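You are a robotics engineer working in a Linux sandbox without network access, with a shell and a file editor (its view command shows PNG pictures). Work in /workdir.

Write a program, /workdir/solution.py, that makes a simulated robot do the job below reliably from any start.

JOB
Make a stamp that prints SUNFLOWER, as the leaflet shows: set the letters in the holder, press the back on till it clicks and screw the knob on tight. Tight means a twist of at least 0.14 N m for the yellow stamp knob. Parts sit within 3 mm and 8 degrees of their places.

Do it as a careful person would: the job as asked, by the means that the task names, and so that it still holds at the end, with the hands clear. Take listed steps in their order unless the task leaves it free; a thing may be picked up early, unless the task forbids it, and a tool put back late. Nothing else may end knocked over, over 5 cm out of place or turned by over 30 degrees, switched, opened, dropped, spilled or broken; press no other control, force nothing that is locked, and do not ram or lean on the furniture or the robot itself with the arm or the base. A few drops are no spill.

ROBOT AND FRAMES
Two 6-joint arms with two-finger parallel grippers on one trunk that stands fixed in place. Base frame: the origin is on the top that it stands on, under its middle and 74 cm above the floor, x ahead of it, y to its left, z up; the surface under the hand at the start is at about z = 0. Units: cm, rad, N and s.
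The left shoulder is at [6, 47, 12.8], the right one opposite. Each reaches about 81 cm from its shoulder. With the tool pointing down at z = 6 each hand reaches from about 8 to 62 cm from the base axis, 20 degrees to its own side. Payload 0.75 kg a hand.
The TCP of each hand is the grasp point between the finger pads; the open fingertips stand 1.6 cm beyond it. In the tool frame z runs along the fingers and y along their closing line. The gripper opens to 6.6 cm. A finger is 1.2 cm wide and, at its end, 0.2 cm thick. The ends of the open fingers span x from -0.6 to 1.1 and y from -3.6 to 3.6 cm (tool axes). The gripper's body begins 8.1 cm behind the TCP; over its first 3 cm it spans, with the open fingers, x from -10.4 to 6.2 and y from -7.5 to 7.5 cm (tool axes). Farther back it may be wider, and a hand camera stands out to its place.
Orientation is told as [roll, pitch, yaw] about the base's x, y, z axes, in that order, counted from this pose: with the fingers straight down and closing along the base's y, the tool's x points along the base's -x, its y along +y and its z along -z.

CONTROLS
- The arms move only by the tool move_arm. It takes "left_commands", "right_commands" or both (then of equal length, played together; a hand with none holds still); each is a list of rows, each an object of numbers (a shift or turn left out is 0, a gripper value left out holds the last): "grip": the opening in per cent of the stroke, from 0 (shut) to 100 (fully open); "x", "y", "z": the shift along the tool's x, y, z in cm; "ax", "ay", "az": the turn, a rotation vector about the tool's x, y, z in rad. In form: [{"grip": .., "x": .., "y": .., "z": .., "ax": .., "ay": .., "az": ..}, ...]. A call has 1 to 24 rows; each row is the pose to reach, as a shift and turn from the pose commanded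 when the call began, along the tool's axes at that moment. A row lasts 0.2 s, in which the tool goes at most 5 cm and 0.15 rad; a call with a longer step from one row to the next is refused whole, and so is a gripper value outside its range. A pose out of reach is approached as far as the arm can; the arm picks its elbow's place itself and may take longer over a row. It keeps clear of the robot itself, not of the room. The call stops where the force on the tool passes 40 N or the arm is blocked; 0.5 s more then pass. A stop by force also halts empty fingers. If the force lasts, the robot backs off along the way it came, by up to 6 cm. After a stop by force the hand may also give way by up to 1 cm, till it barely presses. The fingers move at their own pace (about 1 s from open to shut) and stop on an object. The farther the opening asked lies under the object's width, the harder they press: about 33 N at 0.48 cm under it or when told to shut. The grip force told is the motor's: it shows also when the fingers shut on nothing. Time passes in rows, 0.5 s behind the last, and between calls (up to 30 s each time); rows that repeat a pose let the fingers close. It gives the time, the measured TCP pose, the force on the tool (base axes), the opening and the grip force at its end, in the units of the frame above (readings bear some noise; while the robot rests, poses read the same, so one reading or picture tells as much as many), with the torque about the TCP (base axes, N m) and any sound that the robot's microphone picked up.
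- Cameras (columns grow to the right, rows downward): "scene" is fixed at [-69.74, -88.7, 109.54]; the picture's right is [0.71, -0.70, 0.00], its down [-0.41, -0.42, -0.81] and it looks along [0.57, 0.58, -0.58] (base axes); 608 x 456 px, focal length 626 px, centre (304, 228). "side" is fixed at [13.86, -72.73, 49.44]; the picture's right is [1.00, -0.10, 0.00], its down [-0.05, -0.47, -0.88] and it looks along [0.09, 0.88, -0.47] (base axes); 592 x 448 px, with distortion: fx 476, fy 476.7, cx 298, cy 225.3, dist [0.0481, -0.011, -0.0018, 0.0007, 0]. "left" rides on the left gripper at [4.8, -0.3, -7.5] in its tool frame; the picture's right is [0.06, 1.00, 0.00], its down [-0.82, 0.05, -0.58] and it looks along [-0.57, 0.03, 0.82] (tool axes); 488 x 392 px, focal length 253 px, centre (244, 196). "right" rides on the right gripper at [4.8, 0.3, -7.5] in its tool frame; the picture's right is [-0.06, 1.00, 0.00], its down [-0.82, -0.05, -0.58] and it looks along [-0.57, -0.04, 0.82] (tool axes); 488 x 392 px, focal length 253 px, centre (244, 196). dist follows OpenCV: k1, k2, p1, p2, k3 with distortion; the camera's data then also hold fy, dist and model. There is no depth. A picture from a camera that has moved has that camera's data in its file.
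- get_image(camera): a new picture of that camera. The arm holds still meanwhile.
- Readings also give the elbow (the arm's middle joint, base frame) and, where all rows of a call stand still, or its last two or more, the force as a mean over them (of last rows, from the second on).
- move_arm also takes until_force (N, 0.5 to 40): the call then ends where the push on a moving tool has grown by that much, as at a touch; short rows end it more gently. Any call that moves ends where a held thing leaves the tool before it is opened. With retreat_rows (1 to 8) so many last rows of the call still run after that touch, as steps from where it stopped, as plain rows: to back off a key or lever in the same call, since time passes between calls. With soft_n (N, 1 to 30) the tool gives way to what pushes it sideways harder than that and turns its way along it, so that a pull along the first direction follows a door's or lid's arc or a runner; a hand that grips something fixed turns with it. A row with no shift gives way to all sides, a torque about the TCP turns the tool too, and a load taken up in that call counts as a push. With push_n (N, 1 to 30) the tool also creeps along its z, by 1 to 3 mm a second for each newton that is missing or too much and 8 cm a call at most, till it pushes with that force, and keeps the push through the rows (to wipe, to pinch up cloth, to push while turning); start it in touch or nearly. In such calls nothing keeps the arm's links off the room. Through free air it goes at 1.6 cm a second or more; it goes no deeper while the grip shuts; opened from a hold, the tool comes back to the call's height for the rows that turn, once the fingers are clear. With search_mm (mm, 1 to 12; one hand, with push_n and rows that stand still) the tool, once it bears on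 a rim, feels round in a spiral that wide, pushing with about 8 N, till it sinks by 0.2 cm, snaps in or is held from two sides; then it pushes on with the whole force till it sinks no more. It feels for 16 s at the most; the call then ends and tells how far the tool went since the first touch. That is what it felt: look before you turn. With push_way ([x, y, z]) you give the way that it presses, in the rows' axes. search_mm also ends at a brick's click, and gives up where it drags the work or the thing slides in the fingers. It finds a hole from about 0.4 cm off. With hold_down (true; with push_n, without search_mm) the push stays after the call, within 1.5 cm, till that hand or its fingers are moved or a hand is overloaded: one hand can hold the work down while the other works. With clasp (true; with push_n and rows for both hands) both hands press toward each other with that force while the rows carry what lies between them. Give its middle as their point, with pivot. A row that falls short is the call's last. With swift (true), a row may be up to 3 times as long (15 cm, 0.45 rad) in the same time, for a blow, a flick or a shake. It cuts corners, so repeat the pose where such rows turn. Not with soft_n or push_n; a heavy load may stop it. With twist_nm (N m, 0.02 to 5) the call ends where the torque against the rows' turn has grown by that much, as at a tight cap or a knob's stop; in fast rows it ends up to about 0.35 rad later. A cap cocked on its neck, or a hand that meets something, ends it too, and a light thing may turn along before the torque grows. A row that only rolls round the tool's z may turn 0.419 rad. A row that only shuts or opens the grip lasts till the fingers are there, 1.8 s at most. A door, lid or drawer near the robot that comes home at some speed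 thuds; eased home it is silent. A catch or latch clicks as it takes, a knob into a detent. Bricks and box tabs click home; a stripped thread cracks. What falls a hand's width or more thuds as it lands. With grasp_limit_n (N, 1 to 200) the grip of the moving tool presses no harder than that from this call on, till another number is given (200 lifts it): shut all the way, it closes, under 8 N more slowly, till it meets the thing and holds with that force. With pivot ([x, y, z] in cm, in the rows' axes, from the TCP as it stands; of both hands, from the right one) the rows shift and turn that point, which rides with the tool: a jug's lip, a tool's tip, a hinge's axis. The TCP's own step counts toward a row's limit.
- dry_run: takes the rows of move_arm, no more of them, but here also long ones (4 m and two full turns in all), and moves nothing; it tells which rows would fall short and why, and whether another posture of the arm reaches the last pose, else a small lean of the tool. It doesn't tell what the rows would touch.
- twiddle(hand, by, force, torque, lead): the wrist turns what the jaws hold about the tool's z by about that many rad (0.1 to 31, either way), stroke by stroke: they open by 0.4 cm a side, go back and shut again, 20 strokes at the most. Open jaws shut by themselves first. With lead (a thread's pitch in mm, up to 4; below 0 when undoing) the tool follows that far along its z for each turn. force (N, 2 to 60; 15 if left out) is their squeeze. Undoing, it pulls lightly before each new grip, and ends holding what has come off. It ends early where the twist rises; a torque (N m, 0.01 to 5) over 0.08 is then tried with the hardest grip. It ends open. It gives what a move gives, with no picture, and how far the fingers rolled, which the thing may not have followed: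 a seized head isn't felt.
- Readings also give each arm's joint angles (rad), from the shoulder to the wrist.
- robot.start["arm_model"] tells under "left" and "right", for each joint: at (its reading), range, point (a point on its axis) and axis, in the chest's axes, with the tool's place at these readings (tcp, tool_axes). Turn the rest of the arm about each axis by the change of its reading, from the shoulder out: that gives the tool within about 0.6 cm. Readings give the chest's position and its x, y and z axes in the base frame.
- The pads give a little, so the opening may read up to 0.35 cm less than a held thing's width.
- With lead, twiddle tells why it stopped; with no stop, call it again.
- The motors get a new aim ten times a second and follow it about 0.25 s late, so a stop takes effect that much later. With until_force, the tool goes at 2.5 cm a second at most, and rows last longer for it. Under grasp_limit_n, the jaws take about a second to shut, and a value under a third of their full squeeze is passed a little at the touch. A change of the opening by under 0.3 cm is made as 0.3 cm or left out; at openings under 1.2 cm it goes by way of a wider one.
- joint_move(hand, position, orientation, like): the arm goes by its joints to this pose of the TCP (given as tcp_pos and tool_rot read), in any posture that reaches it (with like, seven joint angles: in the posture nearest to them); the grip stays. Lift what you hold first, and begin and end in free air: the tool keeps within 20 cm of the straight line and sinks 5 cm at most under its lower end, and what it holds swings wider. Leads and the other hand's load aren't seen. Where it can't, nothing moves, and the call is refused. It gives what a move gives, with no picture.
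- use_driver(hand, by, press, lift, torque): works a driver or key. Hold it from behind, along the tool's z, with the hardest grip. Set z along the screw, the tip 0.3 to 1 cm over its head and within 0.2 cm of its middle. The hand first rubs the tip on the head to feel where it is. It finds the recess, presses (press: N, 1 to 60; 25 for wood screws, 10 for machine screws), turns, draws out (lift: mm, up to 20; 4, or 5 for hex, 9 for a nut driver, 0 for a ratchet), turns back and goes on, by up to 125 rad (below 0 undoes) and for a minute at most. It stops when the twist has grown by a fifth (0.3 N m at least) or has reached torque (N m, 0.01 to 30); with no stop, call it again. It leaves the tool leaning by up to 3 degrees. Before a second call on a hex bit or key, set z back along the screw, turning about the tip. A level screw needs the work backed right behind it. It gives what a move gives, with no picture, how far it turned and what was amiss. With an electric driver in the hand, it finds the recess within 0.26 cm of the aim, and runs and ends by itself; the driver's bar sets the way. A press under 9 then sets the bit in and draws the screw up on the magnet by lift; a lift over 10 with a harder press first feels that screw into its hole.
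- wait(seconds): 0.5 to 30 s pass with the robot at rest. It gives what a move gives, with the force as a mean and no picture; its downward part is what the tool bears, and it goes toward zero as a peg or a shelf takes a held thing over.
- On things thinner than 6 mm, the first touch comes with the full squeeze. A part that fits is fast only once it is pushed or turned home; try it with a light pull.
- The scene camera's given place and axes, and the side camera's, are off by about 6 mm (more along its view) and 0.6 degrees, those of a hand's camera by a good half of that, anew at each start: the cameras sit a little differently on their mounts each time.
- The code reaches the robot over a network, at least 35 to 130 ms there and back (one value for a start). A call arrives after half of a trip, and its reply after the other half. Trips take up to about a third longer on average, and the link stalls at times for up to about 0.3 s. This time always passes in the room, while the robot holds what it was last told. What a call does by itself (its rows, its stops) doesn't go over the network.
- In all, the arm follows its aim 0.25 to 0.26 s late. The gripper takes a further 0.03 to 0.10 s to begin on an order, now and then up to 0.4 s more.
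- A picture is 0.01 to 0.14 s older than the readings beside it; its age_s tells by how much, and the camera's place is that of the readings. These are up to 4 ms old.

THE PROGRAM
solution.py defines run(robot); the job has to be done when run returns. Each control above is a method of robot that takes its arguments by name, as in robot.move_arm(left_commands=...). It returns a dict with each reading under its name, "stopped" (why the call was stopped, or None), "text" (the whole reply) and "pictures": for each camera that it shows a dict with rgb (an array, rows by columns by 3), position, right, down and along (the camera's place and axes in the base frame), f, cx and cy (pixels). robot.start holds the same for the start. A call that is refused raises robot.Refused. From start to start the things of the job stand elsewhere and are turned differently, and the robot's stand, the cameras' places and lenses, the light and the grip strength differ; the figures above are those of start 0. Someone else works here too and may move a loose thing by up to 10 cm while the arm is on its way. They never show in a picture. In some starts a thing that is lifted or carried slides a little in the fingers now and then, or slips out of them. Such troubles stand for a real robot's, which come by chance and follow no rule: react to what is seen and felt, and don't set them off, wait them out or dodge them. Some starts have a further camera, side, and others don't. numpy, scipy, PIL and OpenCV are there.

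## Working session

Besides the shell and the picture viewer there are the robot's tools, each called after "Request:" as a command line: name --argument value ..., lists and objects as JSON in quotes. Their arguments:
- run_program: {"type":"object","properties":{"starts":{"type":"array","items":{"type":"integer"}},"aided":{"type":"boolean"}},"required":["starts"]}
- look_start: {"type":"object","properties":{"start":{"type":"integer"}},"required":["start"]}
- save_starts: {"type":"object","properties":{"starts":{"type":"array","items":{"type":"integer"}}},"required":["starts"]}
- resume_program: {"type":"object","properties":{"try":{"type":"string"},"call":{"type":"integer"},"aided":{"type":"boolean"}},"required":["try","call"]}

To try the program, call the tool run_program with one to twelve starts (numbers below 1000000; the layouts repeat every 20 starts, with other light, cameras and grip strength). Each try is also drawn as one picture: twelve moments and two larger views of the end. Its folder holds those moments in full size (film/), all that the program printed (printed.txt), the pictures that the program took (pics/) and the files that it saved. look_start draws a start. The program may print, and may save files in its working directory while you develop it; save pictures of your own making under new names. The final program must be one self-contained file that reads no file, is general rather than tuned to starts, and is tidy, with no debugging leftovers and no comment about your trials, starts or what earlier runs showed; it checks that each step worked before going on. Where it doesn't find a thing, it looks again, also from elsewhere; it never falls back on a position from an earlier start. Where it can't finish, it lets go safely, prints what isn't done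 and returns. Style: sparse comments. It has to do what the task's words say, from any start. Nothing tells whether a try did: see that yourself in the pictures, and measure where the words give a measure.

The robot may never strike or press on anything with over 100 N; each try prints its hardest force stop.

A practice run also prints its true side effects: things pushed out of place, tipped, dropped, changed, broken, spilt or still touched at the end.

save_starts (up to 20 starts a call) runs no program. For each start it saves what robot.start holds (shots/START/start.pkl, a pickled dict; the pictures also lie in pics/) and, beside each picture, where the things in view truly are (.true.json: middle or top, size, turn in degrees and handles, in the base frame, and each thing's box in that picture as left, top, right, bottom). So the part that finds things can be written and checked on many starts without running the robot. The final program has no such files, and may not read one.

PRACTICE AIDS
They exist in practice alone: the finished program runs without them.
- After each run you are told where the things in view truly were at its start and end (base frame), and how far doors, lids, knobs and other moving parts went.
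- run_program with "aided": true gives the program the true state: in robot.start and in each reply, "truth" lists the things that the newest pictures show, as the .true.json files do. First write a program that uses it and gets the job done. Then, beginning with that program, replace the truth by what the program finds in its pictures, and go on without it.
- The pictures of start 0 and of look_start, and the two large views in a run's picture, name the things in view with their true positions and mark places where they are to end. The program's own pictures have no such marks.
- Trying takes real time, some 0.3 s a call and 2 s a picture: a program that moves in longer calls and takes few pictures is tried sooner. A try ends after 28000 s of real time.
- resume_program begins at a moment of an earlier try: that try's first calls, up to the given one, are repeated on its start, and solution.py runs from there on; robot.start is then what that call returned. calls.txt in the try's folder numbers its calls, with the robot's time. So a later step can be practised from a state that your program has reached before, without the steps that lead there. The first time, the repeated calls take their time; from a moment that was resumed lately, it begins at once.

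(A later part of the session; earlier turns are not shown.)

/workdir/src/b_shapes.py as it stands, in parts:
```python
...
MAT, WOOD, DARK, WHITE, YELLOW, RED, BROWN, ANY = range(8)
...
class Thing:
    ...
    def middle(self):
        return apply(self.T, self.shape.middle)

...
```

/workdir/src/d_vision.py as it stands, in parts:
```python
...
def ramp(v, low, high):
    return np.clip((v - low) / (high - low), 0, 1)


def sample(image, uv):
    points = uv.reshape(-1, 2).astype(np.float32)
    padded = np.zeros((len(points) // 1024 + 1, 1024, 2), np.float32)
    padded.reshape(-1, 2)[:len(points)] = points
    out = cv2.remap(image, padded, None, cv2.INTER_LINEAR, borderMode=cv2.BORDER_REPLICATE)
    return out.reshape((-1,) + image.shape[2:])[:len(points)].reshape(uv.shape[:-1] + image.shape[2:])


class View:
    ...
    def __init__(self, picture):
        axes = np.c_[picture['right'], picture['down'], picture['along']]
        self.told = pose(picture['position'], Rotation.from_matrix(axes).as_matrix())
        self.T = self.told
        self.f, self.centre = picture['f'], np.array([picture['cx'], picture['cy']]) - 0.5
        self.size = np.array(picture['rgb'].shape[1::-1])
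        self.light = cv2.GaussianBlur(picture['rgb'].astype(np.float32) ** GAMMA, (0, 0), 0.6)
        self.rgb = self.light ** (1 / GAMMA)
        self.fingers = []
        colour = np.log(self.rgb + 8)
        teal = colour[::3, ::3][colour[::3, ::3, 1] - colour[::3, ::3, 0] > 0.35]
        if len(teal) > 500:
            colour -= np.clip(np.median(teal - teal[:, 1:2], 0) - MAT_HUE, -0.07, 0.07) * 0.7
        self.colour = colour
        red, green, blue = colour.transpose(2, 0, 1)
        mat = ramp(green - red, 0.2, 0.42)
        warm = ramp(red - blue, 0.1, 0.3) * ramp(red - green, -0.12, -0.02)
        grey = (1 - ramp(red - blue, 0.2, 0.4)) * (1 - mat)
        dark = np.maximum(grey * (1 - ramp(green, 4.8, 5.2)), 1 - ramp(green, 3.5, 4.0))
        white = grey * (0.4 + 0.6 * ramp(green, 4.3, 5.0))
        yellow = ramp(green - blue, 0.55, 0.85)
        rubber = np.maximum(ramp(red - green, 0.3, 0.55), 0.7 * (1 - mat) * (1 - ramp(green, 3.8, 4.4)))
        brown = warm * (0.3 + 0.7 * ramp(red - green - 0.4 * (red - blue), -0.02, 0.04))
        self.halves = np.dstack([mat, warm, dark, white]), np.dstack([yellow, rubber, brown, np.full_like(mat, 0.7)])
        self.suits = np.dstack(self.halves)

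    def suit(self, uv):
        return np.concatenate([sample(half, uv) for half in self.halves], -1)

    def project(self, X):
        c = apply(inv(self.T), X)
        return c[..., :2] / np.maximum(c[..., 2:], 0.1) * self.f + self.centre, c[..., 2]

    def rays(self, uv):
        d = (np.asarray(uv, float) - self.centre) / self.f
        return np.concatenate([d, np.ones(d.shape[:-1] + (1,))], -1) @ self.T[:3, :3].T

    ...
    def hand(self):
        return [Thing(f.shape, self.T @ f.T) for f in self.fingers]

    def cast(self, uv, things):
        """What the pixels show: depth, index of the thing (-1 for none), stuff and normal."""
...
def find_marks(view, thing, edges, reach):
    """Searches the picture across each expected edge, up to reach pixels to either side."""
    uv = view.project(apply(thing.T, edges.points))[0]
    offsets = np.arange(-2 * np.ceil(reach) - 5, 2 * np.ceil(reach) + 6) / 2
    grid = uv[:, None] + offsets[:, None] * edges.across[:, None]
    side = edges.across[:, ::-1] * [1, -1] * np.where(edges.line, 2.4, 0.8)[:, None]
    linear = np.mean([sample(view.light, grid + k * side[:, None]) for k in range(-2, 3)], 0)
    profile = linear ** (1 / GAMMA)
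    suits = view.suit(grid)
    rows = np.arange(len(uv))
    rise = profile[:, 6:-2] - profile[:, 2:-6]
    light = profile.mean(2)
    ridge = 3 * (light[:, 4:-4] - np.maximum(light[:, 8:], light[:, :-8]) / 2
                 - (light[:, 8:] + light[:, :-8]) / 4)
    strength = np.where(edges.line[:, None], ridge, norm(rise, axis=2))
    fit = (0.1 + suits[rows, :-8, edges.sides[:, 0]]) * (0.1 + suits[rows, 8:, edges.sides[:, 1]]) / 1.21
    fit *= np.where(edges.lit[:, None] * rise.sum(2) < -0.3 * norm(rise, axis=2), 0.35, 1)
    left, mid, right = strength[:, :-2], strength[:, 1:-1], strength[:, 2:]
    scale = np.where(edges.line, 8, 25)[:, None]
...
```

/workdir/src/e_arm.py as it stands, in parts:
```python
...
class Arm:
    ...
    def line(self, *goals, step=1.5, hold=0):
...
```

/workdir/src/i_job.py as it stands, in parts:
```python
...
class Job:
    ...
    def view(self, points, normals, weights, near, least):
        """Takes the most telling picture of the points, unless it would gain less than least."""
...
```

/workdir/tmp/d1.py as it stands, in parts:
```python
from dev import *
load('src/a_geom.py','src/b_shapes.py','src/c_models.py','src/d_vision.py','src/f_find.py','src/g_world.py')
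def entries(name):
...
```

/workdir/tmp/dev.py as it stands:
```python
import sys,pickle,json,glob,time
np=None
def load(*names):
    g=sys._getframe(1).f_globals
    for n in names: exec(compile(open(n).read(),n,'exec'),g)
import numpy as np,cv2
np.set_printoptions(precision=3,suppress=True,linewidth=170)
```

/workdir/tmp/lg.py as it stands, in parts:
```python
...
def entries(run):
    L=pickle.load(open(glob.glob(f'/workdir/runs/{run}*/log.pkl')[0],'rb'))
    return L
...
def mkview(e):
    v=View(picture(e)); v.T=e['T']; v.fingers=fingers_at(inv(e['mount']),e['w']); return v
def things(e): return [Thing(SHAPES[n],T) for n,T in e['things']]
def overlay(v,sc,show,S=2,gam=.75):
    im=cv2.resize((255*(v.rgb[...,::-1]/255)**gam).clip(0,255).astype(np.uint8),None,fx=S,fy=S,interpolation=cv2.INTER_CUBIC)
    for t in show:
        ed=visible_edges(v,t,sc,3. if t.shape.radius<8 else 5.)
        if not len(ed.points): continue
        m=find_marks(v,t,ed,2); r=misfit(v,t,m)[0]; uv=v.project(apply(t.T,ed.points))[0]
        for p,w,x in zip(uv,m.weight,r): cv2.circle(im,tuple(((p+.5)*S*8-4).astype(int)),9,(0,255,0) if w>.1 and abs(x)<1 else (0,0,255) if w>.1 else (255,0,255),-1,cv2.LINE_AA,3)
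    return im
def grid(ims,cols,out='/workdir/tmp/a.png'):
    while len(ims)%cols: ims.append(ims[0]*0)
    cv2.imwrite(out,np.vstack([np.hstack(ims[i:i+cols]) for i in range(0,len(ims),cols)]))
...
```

View /workdir/tmp/a.png

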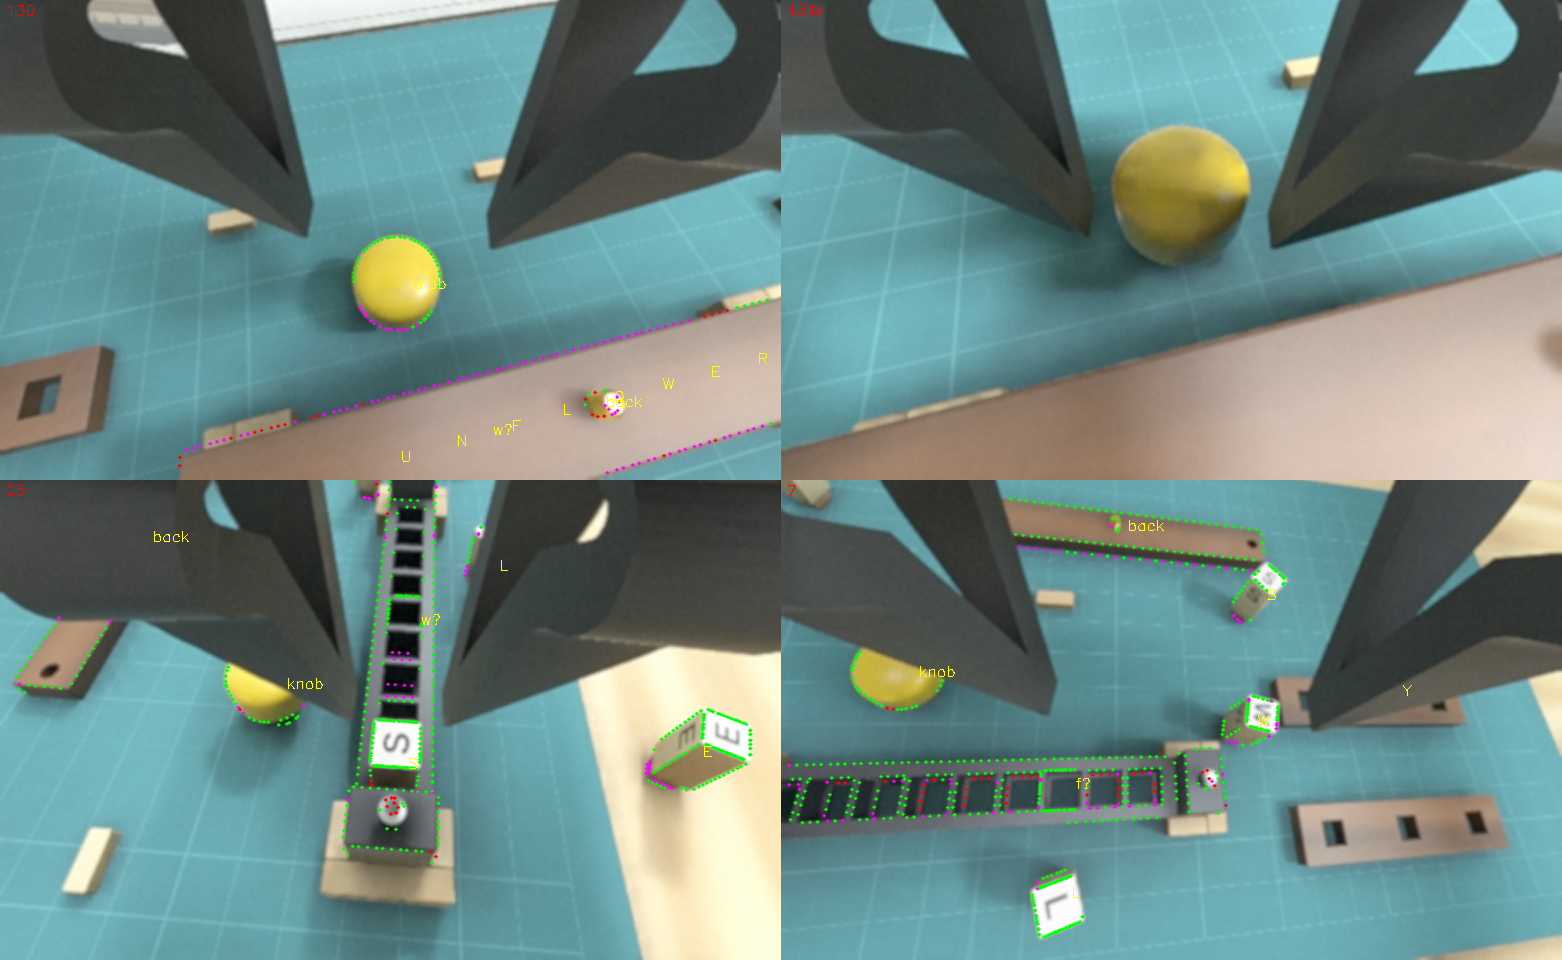

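```bash
cd /workdir; cat > tmp/z.py <<'E'
from lg import *
# run S half cols  idx:kind ...
L=entries(sys.argv[1]); S=float(sys.argv[2]); h=int(sys.argv[3]); ims=[]
for a in sys.argv[5:]:
    i,k,*rest=a.split(':'); e=L[int(i)]; v=mkview(e); sc=things(e)
    if rest: sc=things(L[int(rest[0])]); e=L[int(rest[0])]
    t=sc[2+e['labels'].index(k)]; uv=v.project(t.middle())[0]
    im=np.pad(overlay(v,sc,[t],S,.6),((999,999),(999,999),(0,0))); c=(uv.clip(0,[488,392])*S).astype(int)+999; r=int(h*S)
    im=im[c[1]-r:c[1]+r,c[0]-r:c[0]+r][::-1,::-1].copy(); cv2.putText(im,a,(5,15),0,.5,(0,0,255),1); ims.append(im)
grid(ims,int(sys.argv[4]))
E
python tmp/z.py 018 3 65 4 131:knob:130 130:knob 130:back 129:back 17:knob 20:knob 133:knob 132:back
```

```text
(no output)
```

View /workdir/tmp/a.png

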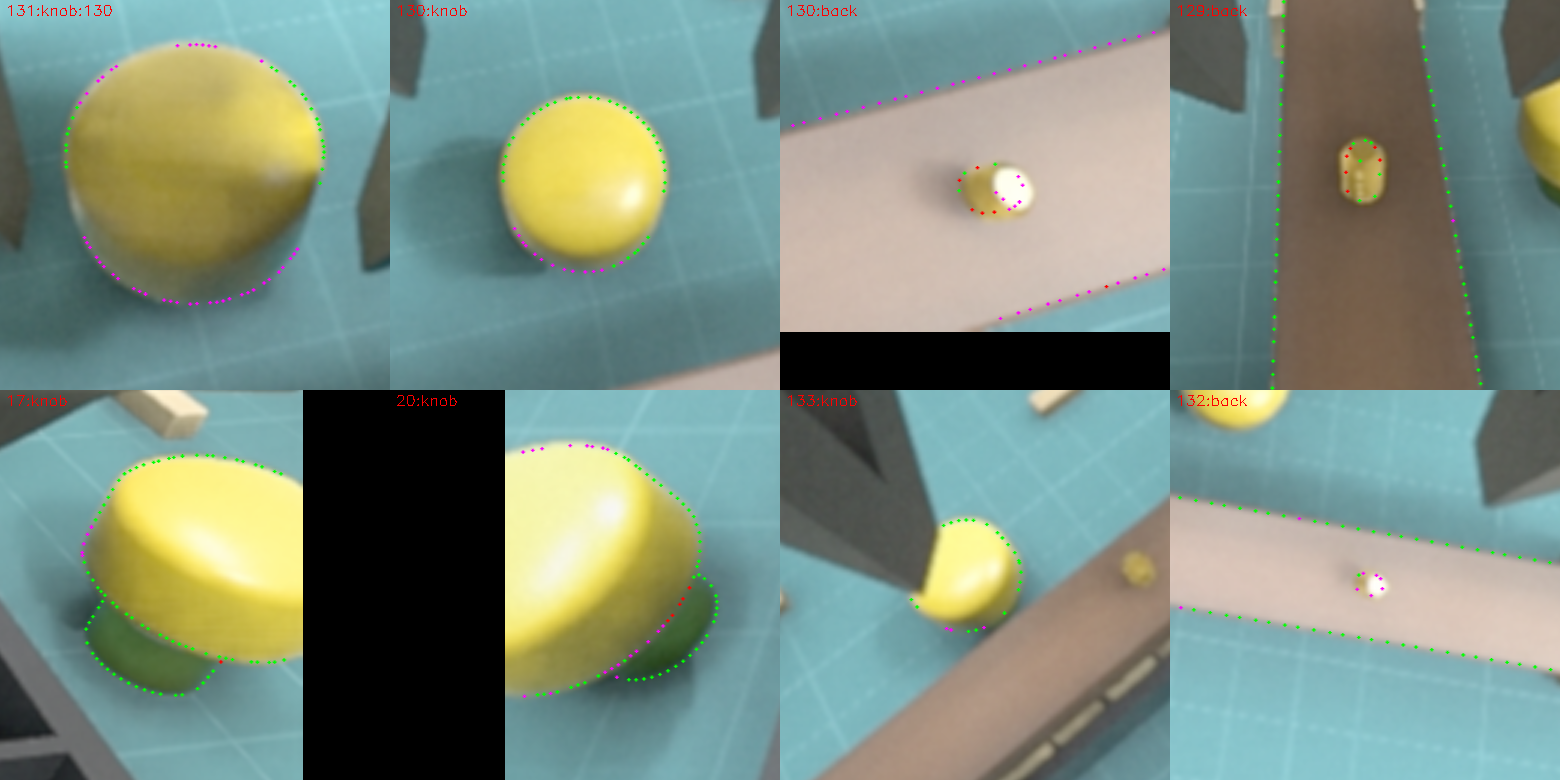

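```bash
cd /workdir; cat > tmp/col.py <<'E'
from lg import *
rows=[]; rng=np.random.default_rng(0)
for run in sys.argv[1:]:
  for e in entries(run)[::2]:
    v=mkview(e); sc=things(e); sc=sc[:2]+[t for t,l in zip(sc[2:],e['labels']) if '?' not in l]+v.hand()
    uv=rng.uniform(3,v.size-4,(5000,2)); D=[v.cast(uv+d,sc) for d in((0,0),(2.5,0),(-2.5,0),(0,2.5),(0,-2.5))]
    ok=np.all([(d[1]==D[0][1])&(d[2]==D[0][2]) for d in D],0)&(D[0][1]>=0)&(D[0][1]<len(sc)-2)
    P=v.T[:3,3]+v.rays(uv)*D[0][0][:,None]; ok&=(abs(P[:,:2]-(-4,0))<(19,45)).all(1)
    st=D[0][2]+10*((D[0][1]==0)&(D[0][2]!=MAT))
    rows.append(np.c_[st,sample(v.colour,uv),v.suit(uv)][ok])
R=np.vstack(rows); ims=[]
for k,n in((MAT,'mat'),(WOOD,'pegwood'),(11,'table'),(DARK,'dark'),(WHITE,'white'),(YELLOW,'yellow'),(RED,'red'),(BROWN,'back'),(16,'rack')):
    r=R[R[:,0]==k]
    if not len(r): continue
    print(n,len(r),'suit pct',np.percentile(r[:,4+k%10],[5,25,50]),'rg',np.percentile(r[:,1]-r[:,2],[2,10,50,90,98]),'gb',np.percentile(r[:,2]-r[:,3],[2,10,50,90,98]),'g',np.percentile(r[:,2],[2,50,98]))
    im=np.full((330,330,3),255,np.uint8)
    for x in np.arange(-1,2,.2): cv2.line(im,(int((x+.8)*200),0),(int((x+.8)*200),330),(225,)*3 if abs(x)>.01 else (0,0,0)); cv2.line(im,(0,int(270-x*200)),(330,int(270-x*200)),(225,)*3 if abs(x)>.01 else (0,0,0))
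    for a in r[:4000]: cv2.circle(im,(int((a[1]-a[2]+.8)*200),int(270-(a[2]-a[3])*200)),1,tuple(float(c) for c in np.exp(a[3:0:-1])*.8),-1)
    cv2.putText(im,n,(5,15),0,.5,(0,0,255),1); ims.append(im)
grid(ims,5)
E
python tmp/col.py 018
```

```text
mat 111437 suit pct [1. 1. 1.] rg [-0.577 -0.568 -0.547 -0.484 -0.43 ] gb [-0.048 -0.043 -0.035 -0.024  0.008] g [4.183 4.964 5.235]
pegwood 4134 suit pct [1. 1. 1.] rg [0.027 0.056 0.126 0.189 0.243] gb [0.254 0.279 0.357 0.433 0.467] g [3.664 4.685 5.113]
table 26662 suit pct [0.407 0.889 1.   ] rg [0.009 0.016 0.097 0.147 0.164] gb [0.138 0.192 0.258 0.311 0.343] g [4.605 5.449 5.572]
dark 6115 suit pct [0.435 1.    1.   ] rg [-0.365 -0.193 -0.052 -0.017  0.018] gb [-0.055 -0.036 -0.01   0.054  0.149] g [2.494 3.95  5.043]
white 3612 suit pct [0.427 0.96  1.   ] rg [-0.037 -0.024 -0.009  0.011  0.019] gb [0.012 0.017 0.057 0.129 0.142] g [4.062 5.294 5.572]
yellow 3815 suit pct [0.    0.981 1.   ] rg [0.003 0.018 0.111 0.154 0.166] gb [0.331 0.627 1.061 1.371 1.476] g [4.251 5.382 5.571]
back 11480 suit pct [0.248 0.7   1.   ] rg [0.054 0.11  0.193 0.283 0.305] gb [0.077 0.092 0.168 0.272 0.307] g [3.762 4.841 5.25 ]
rack 4047 suit pct [0.237 0.881 1.   ] rg [-0.013  0.11   0.211  0.273  0.308] gb [0.085 0.121 0.191 0.258 0.304] g [3.487 4.659 5.175]
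```

View /workdir/tmp/a.png

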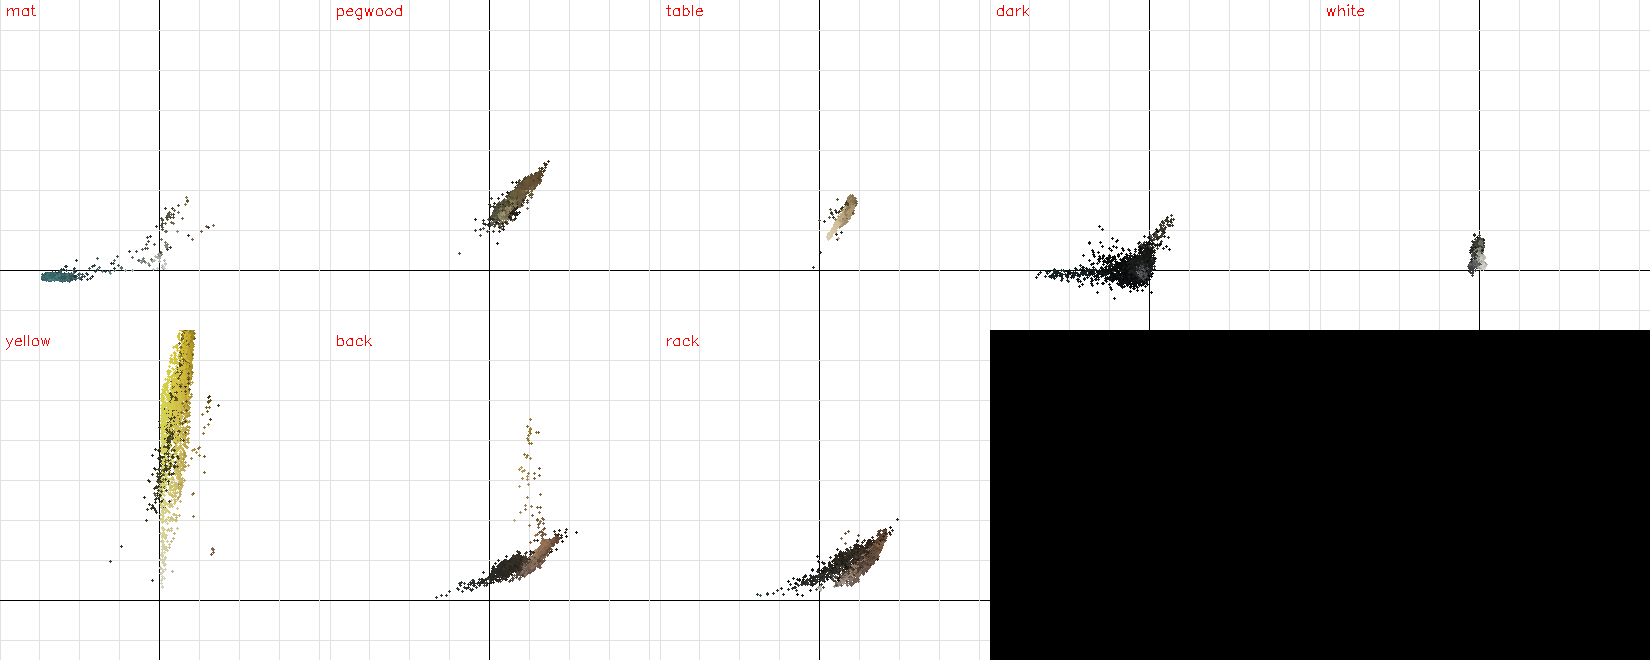

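```bash
cd /workdir; python - <<'E'
import sys; sys.path.insert(0,'tmp'); from sub import sub
sub('d_vision.py','''        yellow = ramp(green - blue, 0.55, 0.85)
''','''        yellow = ramp(2 * green - blue - red, 0.25, 0.6) * (1 - mat)
''')
sub('d_vision.py','''        brown = warm * (0.3 + 0.7 * ramp(red - green - 0.4 * (red - blue), -0.02, 0.04))
''','''        brown = ramp(red - green, 0.02, 0.09) * (0.3 + 0.7 * ramp(red - green - 0.4 * (red - blue), -0.02, 0.02))
''')
sub('d_vision.py','''    suits = view.suit(grid)
''','''    suits = view.suit(grid)
    suits[..., MAT + 1:] = np.maximum(suits[..., MAT + 1:], 0.25 * (1 - suits[..., MAT, None]))
''')
E
cat > tmp/q.py <<'E'
from lg import *
L=entries(sys.argv[1])
for i in map(int,sys.argv[2:]):
    st=pickle.loads(L[i]['state']); print(i,st[1]['side'],st[1]['q'],st[1]['drag'].T.round(1).tolist())
E
python tmp/q.py 018 14 38 24 45 52 128; grep -A3 "before" runs/018_start0/log.txt | grep -v "look\|--" | cut -c1-120 | tail -50
```

```text
14 right [ 1.154  0.795  0.834  0.155  1.169 -0.457] [[0.1, 5.4, -3.3, 0.4, 4.3, -0.3], [1.2, 0.1, -0.4, -0.4, -0.2, 0.8]]
38 right [ 1.147  0.723  0.974  0.157  1.107 -0.478] [[0.2, 2.8, -0.3, 0.3, 1.5, -0.2], [0.8, -0.4, 0.4, -0.3, -0.9, 1.3]]
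24 left [-1.04   0.354  1.592  0.044  1.185  0.555] [[-0.1, 2.8, 1.2, 1.6, -0.1, 1.0], [-0.5, 2.1, 2.1, 0.6, 0.0, -1.0]]
45 left [-1.021  0.302  1.684 -0.11   0.929  0.651] [[-0.2, 2.9, 0.9, 1.6, -0.2, 1.0], [-0.7, 1.7, 1.1, 0.6, -0.0, -0.7]]
52 left [-1.014  0.302  1.691 -0.129  0.913  0.67 ] [[-0.2, 3.0, -0.0, 1.6, 0.9, 1.0], [-0.7, 1.5, 1.4, 0.6, 0.8, -0.7]]
128 right [ 1.101  0.533  1.282  0.171  1.018 -0.543] [[0.6, 2.5, 0.0, -0.7, 1.3, 0.5], [0.6, 0.0, 1.1, 0.1, -0.8, 2.1]]
  98.5 c53 >> put_down
 142.1 c78    before [-0.4, 0.3, 17.0, 0.8, 1.2, -0.7] [-1.3, 0.1, -1.0]
 144.3 c79    felt [-0.3, 0.7, 6.5, 5.2, 3.6, -0.0] [1.6, -2.0, 1.1]
 148.7 c83 SETBACK it is not down in its slot ['run', 'make', 'g', 'set_letter']
 175.9 c102    before [-0.3, 0.0, 16.5, 4.3, 3.2, 0.7] [0.0, -0.5, 1.7]
 178.2 c103    felt [-0.1, 0.4, 9.1, 3.0, 1.2, 2.6] [0.0, 0.1, 1.6]
 186.6 c109 >> set_letter 1
 220.6 c128    before [0.1, 0.1, 17.7, 1.1, 1.5, -3.2] [-1.1, -4.2, -0.1]
 222.8 c129    felt [0.4, 0.3, 10.0, 1.3, -1.8, -1.8] [-0.6, -0.9, 1.4]
 230.6 c135 >> set_letter 2
 263.2 c154    before [-0.0, 0.7, 17.8, 2.0, -1.1, -0.2] [1.3, -1.7, -0.1]
 268.7 c156    felt [-0.1, 1.2, 10.8, 5.1, 3.2, -3.7] [1.8, -4.4, -0.5]
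 273.3 c160 SETBACK it is not down in its slot ['run', 'make', 'g', 'set_letter']
 301.1 c181    before [-1.4, -0.0, 17.3, 0.7, 4.5, -0.1] [1.3, -2.0, -0.5]
 306.8 c183    felt [0.1, 1.4, 10.2, 2.2, 2.2, -0.1] [2.7, -6.5, -0.1]
 311.4 c187 SETBACK it is not down in its slot ['run', 'make', 'g', 'set_letter']
 340.8 c210    before [-0.5, -0.8, 16.1, 0.1, 1.8, 5.0] [1.7, -3.1, -0.3]
 343.0 c211    felt [0.3, 1.0, 9.8, 3.2, -0.2, -2.1] [1.1, -3.8, 1.9]
 350.8 c217 >> set_letter 3
 373.0 c231    before [-0.5, -0.1, 17.0, 2.1, 1.9, 1.6] [0.6, -0.3, 1.2]
 375.3 c232    felt [-0.2, -1.1, 9.3, -1.2, 2.1, 2.5] [-0.5, -2.4, 1.5]
 379.9 c236 SETBACK it is not down in its slot ['run', 'make', 'g', 'set_letter']
 407.4 c256    before [-0.2, 0.4, 16.9, 1.8, 0.2, -1.0] [0.9, -1.4, 0.3]
 409.6 c257    felt [-0.5, -0.5, 8.5, -4.3, 0.1, -0.7] [0.3, -1.5, 1.9]
 414.0 c261 SETBACK it is not down in its slot ['run', 'make', 'g', 'set_letter']
 440.0 c280    before [0.1, -0.4, 17.9, -4.6, -1.8, 1.3] [2.2, -3.6, -0.4]
 442.2 c281    felt [-0.1, 0.3, 9.5, 0.2, -0.1, 3.7] [-0.3, -0.5, 1.3]
 450.1 c287 >> set_letter 4
 474.6 c303    before [-0.1, 0.4, 16.9, 2.9, 0.0, -0.4] [-1.9, 1.5, -0.6]
 480.1 c305    felt [-0.0, -1.3, 10.0, -6.0, -1.8, -2.3] [2.7, -7.1, -0.9]
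 484.7 c309 SETBACK it is not down in its slot ['run', 'make', 'g', 'set_letter']
 511.6 c329    before [-0.4, -0.0, 17.9, 1.3, 0.7, 1.4] [0.9, -0.7, -3.0]
 513.9 c330    felt [0.3, -1.8, 9.0, -3.2, 2.2, 0.0] [0.4, -1.0, 1.8]
 522.1 c336 >> set_letter 5
 544.3 c351    before [0.1, 0.3, 15.6, -0.1, -2.3, 1.0] [-0.5, 0.6, 0.7]
 546.3 c352    felt [-0.5, 0.9, 8.3, -1.7, 2.3, 0.5] [0.4, -0.5, 1.5]
 554.0 c358 >> set_letter 6
 582.1 c373    before [-0.3, -0.2, 16.9, 1.0, -1.0, 2.4] [-1.2, -1.3, 0.2]
 584.3 c374    felt [0.1, 0.4, 9.2, 0.2, -2.4, 1.7] [-1.2, 0.7, 1.6]
 592.0 c380 >> set_letter 7
 625.3 c401    before [0.7, -0.6, 18.4, -1.1, -2.2, 5.2] [1.0, -1.3, 1.0]
 627.5 c402    felt [0.1, -0.8, 9.3, -2.0, 0.3, -1.2] [0.7, -0.4, 1.4]
 635.3 c408 >> set_letter 8
 662.2 c428    before [-0.3, -0.1, 17.0, 0.8, 1.9, -2.9] [-0.1, 0.2, 0.5]
 664.4 c429    felt [0.4, -0.4, 8.9, 0.0, -1.5, -0.5] [0.6, -0.7, 1.1]
 671.8 c435 >> press_back
 692.9 c447    before [0.2, 0.3, 14.4, 1.6, 0.6, 2.0] [0.2, -0.1, 1.2]
 696.1 c448    felt [0.1, 0.5, 2.2, 0.2, 0.8, 4.7] [-0.4, -1.4, 2.8]
 697.3 c449    bear 6 [0.6, -0.1, 8.7, -0.26, -0.04, 0.04] [-7.45, -0.2, 7.67]
 698.5 c450    bear 12 [-1.2, -0.5, 9.2, 0.24, -0.21, -0.04] [-7.46, -0.23, 7.67]
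```

```bash
cd /workdir; wc -l src/*.py; cat mk.sh; cat src/a_geom.py src/b_shapes.py src/c_models.py
```

```text
  137 src/a_geom.py
  124 src/b_shapes.py
  117 src/c_models.py
  244 src/d_vision.py
  216 src/e_arm.py
  204 src/f_find.py
  192 src/g_world.py
  161 src/h_plan.py
  368 src/i_job.py
 1763 total
#!/bin/bash
cd /workdir; python tmp/build.py src/[a-i]_*.py "$@" && python -c "import ast;ast.parse(open('solution.py').read())" && wc -l solution.py
"""Assembles the SUNFLOWER word stamp. Units: cm, rad, N, s."""
import functools
import itertools
from collections import namedtuple

import cv2
import numpy as np
from numpy.linalg import norm
from scipy.spatial import ConvexHull
from scipy.spatial.transform import Rotation

DEG = np.pi / 180
EX, EY, EZ = np.eye(3)


# ---------------------------------------------------------------- geometry

def turn(v):
    return cv2.Rodrigues(np.asarray(v, float))[0]


def rotvec(R):
    return Rotation.from_matrix(R).as_rotvec()


def pose(p=(0, 0, 0), R=None):
    T = np.eye(4)
    T[:3, 3] = p
    if R is not None:
        T[:3, :3] = R
    return T


def spin(v):
    return pose(R=turn(v))


def inv(T):
    return pose(-T[:3, :3].T @ T[:3, 3], T[:3, :3].T)


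def apply(T, X):
    return np.asarray(X, float) @ T[:3, :3].T + T[:3, 3]


def nudge(T, d):
    """T shifted and turned by the six numbers d, along its own axes."""
    return T @ pose(d[:3], turn(d[3:]))


def turns(vectors):
    T = np.tile(np.eye(4), (len(vectors), 1, 1))
    T[:, :3, :3] = Rotation.from_rotvec(vectors).as_matrix()
    return T


def nudges(d):
    T = turns(d[:, 3:])
    T[:, :3, 3] = d[:, :3]
    return T


def adjoint(T):
    """Takes nudges along the axes of T to the frame in which T is given."""
    R = T[:3, :3]
    return np.block([[R, np.cross(T[:3, 3], R.T).T], [0 * R, R]])


def gap(A, B):
    """The six numbers that nudge A into B."""
    D = inv(A) @ B
    return np.r_[D[:3, 3], rotvec(D[:3, :3])]


def raised(T, dz):
    return pose((0, 0, dz)) @ T


def unit(v):
    return v / np.maximum(norm(v, axis=-1, keepdims=True), 1e-12)


def wrap(a):
    return (a + np.pi) % (2 * np.pi) - np.pi


def heading(T):
    return np.arctan2(T[1, 0], T[0, 0])


def flat(x, y, z, yaw):
    return pose((x, y, z), turn(yaw * EZ))


DOWN = np.diag([-1.0, 1.0, -1.0])


def tool_at(p, yaw, tilt=0):
    return pose(p, turn(yaw * EZ) @ DOWN @ turn(tilt * EY))


# -------------------------------------------------------------- kinematics

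UPPER_ARM = np.array([5.955, 0.0, 30.0])
FOREARM, HAND = 30.0, 19.98
JOINT_AXES = (EZ, EY, EY, EZ, EY, EZ)
JOINT_LINKS = (0 * EZ, UPPER_ARM, FOREARM * EZ, 0 * EZ, 0 * EZ, HAND * EZ)
JOINT_LOW = np.array([-1.34, -1.81, 0.4, -3.05, 0.15, -3.05])
JOINT_HIGH = np.array([1.34, 1.22, 3.1, 3.05, 2.0, 3.05])


def chain(q):
    """Joint points, joint axes and tool pose, from the shoulder."""
    p, R, points, axes = np.zeros(3), np.eye(3), [], []
    for angle, axis, link in zip(q, JOINT_AXES, JOINT_LINKS):
        points.append(p)
        axes.append(R @ axis)
        R = R @ turn(angle * axis)
        p = p + R @ link
    return np.array(points), np.array(axes), pose(p, R)


def forward(q):
    return chain(q)[2]


def inverse(T):
    """Joint angles for many tool poses given from the shoulder; the elbow is straight where they are too far."""
    w = T[:, :3, 3] - HAND * T[:, :3, 2]
    upper, bend = norm(UPPER_ARM), np.arctan2(UPPER_ARM[0], UPPER_ARM[2])
    elbow = np.arccos(np.clip(((w * w).sum(1) - upper ** 2 - FOREARM ** 2) / (2 * upper * FOREARM), -1, 1))
    waist = np.arctan2(w[:, 1], w[:, 0])
    lift = (np.arctan2(norm(w[:, :2], axis=1), w[:, 2])
            - np.arctan2(FOREARM * np.sin(elbow), upper + FOREARM * np.cos(elbow)))
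    W = turns(np.outer(-lift - elbow, EY)) @ turns(np.outer(-waist, EZ)) @ T
    return np.c_[waist, lift - bend, elbow + bend, np.arctan2(W[:, 1, 2], W[:, 0, 2]),
                 np.arccos(np.clip(W[:, 2, 2], -1, 1)), np.arctan2(W[:, 2, 1], -W[:, 2, 0])]


# ------------------------------------------------------------------ shapes

MAT, WOOD, DARK, WHITE, YELLOW, RED, BROWN, ANY = range(8)


def corners(x, y, z):
    return np.array(list(itertools.product(x, y, z)), float)


def block(cx, cy, sx, sy, z0, z1):
    return corners((cx - sx / 2, cx + sx / 2), (cy - sy / 2, cy + sy / 2), (z0, z1))


def lathe(cx, cy, profile, sides=16):
    a = np.arange(sides) * 2 * np.pi / sides
    return np.array([(cx + r * np.cos(t), cy + r * np.sin(t), z) for r, z in profile for t in a])


def spread(a, b, step):
    n = max(1, int(norm(b - a) / step))
    return a + (b - a) * ((np.arange(n) + 0.5) / n)[:, None]


class Shape:
    """Convex solids (vertices, stuff), with points strewn along their edges and printed lines."""

    def __init__(self, solids, lines=(), step=0.08):
        self.solids = solids
        self.stuff = np.array([stuff for _, stuff in solids])
        self.vertices = np.vstack([v for v, _ in solids])
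        self.middle = (self.vertices.min(0) + self.vertices.max(0)) / 2
        self.radius = norm(self.vertices - self.middle, axis=1).max()
        self.centres = np.array([(v.min(0) + v.max(0)) / 2 for v, _ in solids])
        self.radii = np.array([norm(v - c, axis=1).max() for (v, _), c in zip(solids, self.centres)])
        faces, edges = [], [(np.array(a, float), np.array(b, float), EZ, EZ, -1) for a, b in lines]
        for i, (v, _) in enumerate(solids):
            hull = ConvexHull(v)
            eq = hull.equations
            faces.append(eq[np.unique(eq.round(5) + 0.0, axis=0, return_index=True)[1]])
            for f, others in enumerate(hull.neighbors):
                for g in others:
                    if f < g and eq[f, :3] @ eq[g, :3] < 0.9999:
                        a, b = np.intersect1d(hull.simplices[f], hull.simplices[g])
                        edges.append((v[a], v[b], eq[f, :3], eq[g, :3], i))
        most = max(map(len, faces))
        self.planes = np.array([np.r_[f, np.repeat(f[:1], most - len(f), 0)] for f in faces])
        rows = []
        for a, b, n1, n2, owner in edges:
            p = spread(a, b, step if norm(b - a) < 100 else 200)
            to_end = np.minimum(norm(p - a, axis=1), norm(p - b, axis=1))
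            if owner >= 0 and len(faces[owner]) > 12:
                to_end[:] = 9
            rows.append(np.c_[p, to_end, np.tile(np.r_[(b - a) / len(p), n1, n2, owner], (len(p), 1))])
        rows = np.vstack(rows)
        self.points, self.to_end, self.steps = rows[:, :3], rows[:, 3], rows[:, 4:7]
        self.n1, self.n2, self.owner = rows[:, 7:10], rows[:, 10:13], rows[:, 13].astype(int)
        self.frame = np.r_[self.vertices, self.points[::int(0.3 / step) + 1]]

    def cast(self, origin, rays):
        """First hits of rays: which rays, their depth, the solid and the face's normal."""
        c = self.centres - origin
        along = unit(rays) @ c.T
        ray, solid = np.nonzero((c * c).sum(1) - np.maximum(along, 0) ** 2 < self.radii ** 2)
        height = (self.planes[..., :3] @ origin + self.planes[..., 3])[solid]
        slope = np.einsum('npk,nk->np', self.planes[solid, :, :3], rays[ray])
        t = -height / np.where(slope == 0, 1e-12, slope)
        enter = np.where(slope < 0, t, -np.inf)
        face, depth = enter.argmax(1), enter.max(1)
        hit = np.nonzero((depth > 0) & (depth < np.where(slope >= 0, t, np.inf).min(1)))[0]
        hit = hit[np.argsort(depth[hit])]
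        hit = hit[np.unique(ray[hit], return_index=True)[1]]
        return ray[hit], depth[hit], solid[hit], self.planes[solid[hit], face[hit], :3]

    def distance(self, points):
        """A lower bound of each point's distance from the shape, negative inside it."""
        out = norm(points[:, None] - self.centres, axis=2) - self.radii
        i, s = np.nonzero(out < 3)
        inside = np.einsum('npk,nk->np', self.planes[s, :, :3], points[i]) + self.planes[s, :, 3]
        out[i, s] = np.maximum(out[i, s], inside.max(1))
        return out.min(1)


class Thing:
    """A shape at the pose T. A resting one is known to stand or lie flat on its support."""

    def __init__(self, shape, T, resting=True):
        self.shape, self.T, self.resting = shape, T, resting
        self.doubt = np.zeros((6, 6))
        self.ink = np.zeros((len(GLYPHS), 4))
        self.nearest, self.inspections, self.fitted = np.inf, 0, False

    def middle(self):
        return apply(self.T, self.shape.middle)

    def heights(self):
        return apply(self.T, self.shape.vertices)[:, 2]

    def distance(self, other):
        """A lower bound of the distance from another thing, negative where they overlap."""
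        apart = norm(self.middle() - other.middle()) - self.shape.radius - other.shape.radius
        if apart > 3:
            return apart
        D = inv(other.T) @ self.T
        return min(other.shape.distance(apply(D, self.shape.frame)).min(),
                   self.shape.distance(apply(inv(D), other.shape.vertices)).min())

    def drift(self, shift, angle):
        """Covariance of a nudge that leaves the thing on its support."""
        R = np.kron(np.eye(2), self.T[:3, :3])
        held = 0.03 if self.resting else 0.5
        return R.T @ np.diag(np.r_[shift, shift, held * shift, np.array([held, held, 1]) * angle * DEG] ** 2) @ R

    def lead(self, letter):
        """By how much the peg's print suits this letter better than any other."""
        i = list(GLYPHS).index(letter)
        return self.ink[i].max() - np.delete(self.ink, i, 0).max()

    def reads(self, letter):
        """Whether the peg surely bears the letter, with its frame the right way round."""
        ink = self.ink[list(GLYPHS).index(letter)]
        others = ink[1::2] if letter in HALF_TURN_ALIKE else ink[1:]
        return self.lead(letter) > SURE and ink[0] - others.max() > SURE


# ------------------------------------------------------------------ models
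# All places are in the board's frame: origin on the table under its middle, axes like the robot's.

WORD, HALF_TURN_ALIKE = 'SUNFLOWER', 'SNO'
SURE = 4.0
MAT_TOP = 0.89
BOARD_SIZE = (32.0, 72.0)
HOLDER_HOME = pose((-7.5, 0, 0))
SLOT_Y = [1.75 * (4 - i) for i in range(len(WORD))]
SLOT_WIDTH, RIM_Z, POST_Z, PIN_Z, PIN_Y = 1.56, 3.51, 5.52, 6.53, 9.2
PEG_WIDTH, PEG_LENGTH, NECK_LENGTH = 1.49, 4.3, 0.91
BACK_WIDTH, BACK_THICKNESS, STUD_TOP, KNOB_HEIGHT, KNOB_WIDTH = 2.56, 1.2, 2.1, 3.5, 3.18
RACKS = list(itertools.product((-10, -3), (-21.5, 21.5)))
RACK_HOLES, RACK_Z, REST_Z, SEATED_Z = (-4.5, 0, 4.5), 2.0, 1.68, 1.2


def arc(x, y, rx, ry, start, end):
    return [(x + rx * np.cos(a), y + ry * np.sin(a)) for a in np.linspace(start, end, 16) * DEG]


GLYPHS = {
    'S': [arc(0, 0.52, 0.8, 0.52, 15, 265) + arc(0, -0.52, 0.87, 0.53, 85, -170)],
    'U': [[(-0.82, 1.05)] + arc(0, -0.3, 0.82, 0.75, 180, 360) + [(0.82, 1.05)]],
    'N': [[(-0.82, -1.05), (-0.82, 1.05), (-0.7, 1.05), (0.7, -1.05), (0.82, -1.05), (0.82, 1.05)]],
    'F': [[(-0.6, -1.05), (-0.6, 1), (0.85, 1)], [(-0.6, -0.1), (0.8, -0.1)]],
    'L': [[(-0.6, 1.05), (-0.6, -1), (0.85, -1)]],
    'O': [arc(0, 0, 1, 1.05, 0, 180) + arc(0, 0, 1, 1.05, 180, 360)],
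    'W': [[(-1.38, 1.05), (-0.75, -1.05), (0, 1), (0.75, -1.05), (1.38, 1.05)]],
    'E': [[(0.8, 1), (-0.72, 1), (-0.72, -1), (0.85, -1)], [(-0.72, 0), (0.7, 0)]],
    'R': [[(-0.85, -1.05), (-0.85, 1)] + arc(0.2, 0.44, 0.62, 0.56, 90, -90) + [(-0.85, -0.12)],
          [(0.2, -0.15), (0.88, -1.05)]],
    'A': [[(-0.92, -1.05), (-0.08, 1.03), (0.08, 1.03), (0.92, -1.05)], [(-0.6, -0.42), (0.6, -0.42)]],
    'D': [[(-0.82, -1), (-0.82, 1)] + arc(0, 0, 0.92, 1, 90, -90) + [(-0.82, -1)]],
    'Y': [[(-0.82, 1.05), (0, -0.15), (0.82, 1.05)], [(0, -0.15), (0, -1.05)]],
}


def comb(x, y, width, length, holes, hole, z, stuff):
    """A bar along y with square holes through it."""
    solids = [(corners((x + s * hole / 2, x + s * width / 2), (y - length / 2, y + length / 2), z), stuff)
              for s in (-1, 1)]
    ys = [-length / 2] + [h + s * hole / 2 for h in sorted(holes) for s in (-1, 1)] + [length / 2]
    return solids + [(corners((x - hole / 2, x + hole / 2), (y + a, y + b), z), stuff)
                     for a, b in zip(ys[::2], ys[1::2])]


def make_board():
    solids = [(block(0, 0, 400, 400, -1, 0), WOOD), (block(0, 0, *BOARD_SIZE, 0, MAT_TOP - 0.1), WOOD),
              (block(0, 0, *BOARD_SIZE, MAT_TOP - 0.1, MAT_TOP), MAT)]
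    for x, y in RACKS:
        solids += comb(x, y, 2.8, 12.6, RACK_HOLES, 1.26, (MAT_TOP, RACK_Z), BROWN)
    solids += [(block(3, y, 0.8, 2, MAT_TOP, REST_Z), WOOD) for y in (-2.5, 10.5)]
    for s in (-1, 1):
        solids.append((corners((-9.6, -5.4), (s * 10.06, s * 11), (MAT_TOP, 2.68)), WOOD))
        solids += [(corners(x, (s * 8.2, s * 10.06), (MAT_TOP, 2.68)), WOOD) for x in ((-9.6, -8.86), (-6.14, -5.4))]
    grid = ([((x, -34, 0.9), (x, 34, 0.9)) for x in range(-14, 15, 2)]
            + [((-14, y, 0.9), (14, y, 0.9)) for y in range(-34, 35, 2)])
    return Shape(solids, grid, step=0.12)


def make_holder():
    solids = comb(0, 0, 2.6, 16.86, SLOT_Y, SLOT_WIDTH, (1.72, RIM_Z), DARK)
    for s in (-1, 1):
        solids.append((corners((-1.3, 1.3), (s * 8.43, s * 10), (1.72, POST_Z)), DARK))
        solids.append((lathe(0, s * PIN_Y, [(0.33, POST_Z), (0.33, PIN_Z - 0.2), (0.15, PIN_Z)], 12), ANY))
    return Shape(solids)


def make_finger(s):
    """A finger in the tool's frame when the grip is shut; s is its side."""
    blade = np.array([(0.79, 0, 1.6), (0.79, 0.2, 1.6), (-0.18, 0, 1.58), (-0.18, 0.2, 1.58),
                      (1.92, 0.6, -4.0), (1.92, 2.64, -4.0), (-2.62, 0.68, -5.1), (-2.62, 2.9, -5.1)])
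    root = corners((-3, 2.3), (0.6, 3.3), (-4.25, -8.1))
    return Shape([(blade * [1, s, 1], DARK), (root * [1, s, 1], ANY)])


def finger_outline(s):
    lines = (((0.85, 0.32, 1.32), (1.81, 2.4, -3.44)), ((-0.3, 0.03, 1.25), (-2.38, 0.61, -4.43)),
             ((0.6, 0, 1.596), (0.0, 0, 1.584)))
    return [np.array(line) * [1, s, 1] for line in lines]


BOARD, HOLDER = make_board(), make_holder()
FITTINGS = Shape(BOARD.solids[3:], step=1)
PEG = Shape([(block(0, 0, PEG_WIDTH, PEG_WIDTH, NECK_LENGTH, PEG_LENGTH - 0.01), WOOD),
             (block(0, 0, PEG_WIDTH, PEG_WIDTH, PEG_LENGTH - 0.01, PEG_LENGTH), WHITE),
             (block(0, 0, 1.1, 1.1, 0.21, NECK_LENGTH), WOOD), (block(0, 0, 1.08, 1.08, 0, 0.21), RED)])
BACK = Shape([(block(0, 0, BACK_WIDTH, 19.98, 0, BACK_THICKNESS), BROWN),
              (lathe(0, 0, [(0.25, BACK_THICKNESS), (0.25, STUD_TOP - 0.2), (0.19, STUD_TOP)], 12), YELLOW)])
KNOB = Shape([(lathe(0, 0, [(1.59, 1.76), (1.59, 3.0), (1.25, 3.4), (0.5, KNOB_HEIGHT)], 24), YELLOW),
              (lathe(0, 0, [(0.9, 0), (0.9, 1.76)], 24), ANY)])
FINGERS = {s: make_finger(s) for s in (-1, 1)}
PALM = Shape([(corners(*box), DARK) for box in (
    ((-2.6, 2.6), (-7.5, 7.5), (-11.5, -8.1)), ((2.6, 6.2), (-1.5, 1.5), (-10, -6.8)),
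    ((-11, -2.6), (-2.6, 2.6), (-14, -8.3)), ((-3.5, 3.5), (-3.5, 3.5), (-24, -11.5)))], step=1.5)
LEAFLET = Shape([(np.vstack([corners((17.1, 37), (-21.5, 21.5), [0]), corners([32.4], (-21.5, 21.5), [27])]), ANY)], step=9)
TRUNK = Shape([(lathe(0, 0, [(5.6, 0), (5.6, 5.5), (4, 11)]), ANY),
               (np.vstack([lathe(-1.3, 0, [(2.2, 10)]), lathe(-17, 0, [(2.2, 60)])]), ANY)], step=9)


def fingers_at(tool, width):
    return [Thing(shape, tool @ pose((0, s * width / 2, 0))) for s, shape in FINGERS.items()]


def ground(p):
    return MAT_TOP * (abs(p[..., :2]) < np.array(BOARD_SIZE) / 2).all(-1)


def peg_footing(p):
    """The height at which an upright peg stands at these places."""
    def near(holes):
        return norm(p[..., None, :2] - np.array(holes), axis=-1).min(-1) < 0.5

    return np.select([near([(x, y + dy) for x, y in RACKS for dy in RACK_HOLES]),
                      near([(HOLDER_HOME[0, 3], y) for y in SLOT_Y])], [RACK_Z - NECK_LENGTH, SEATED_Z], ground(p))
```

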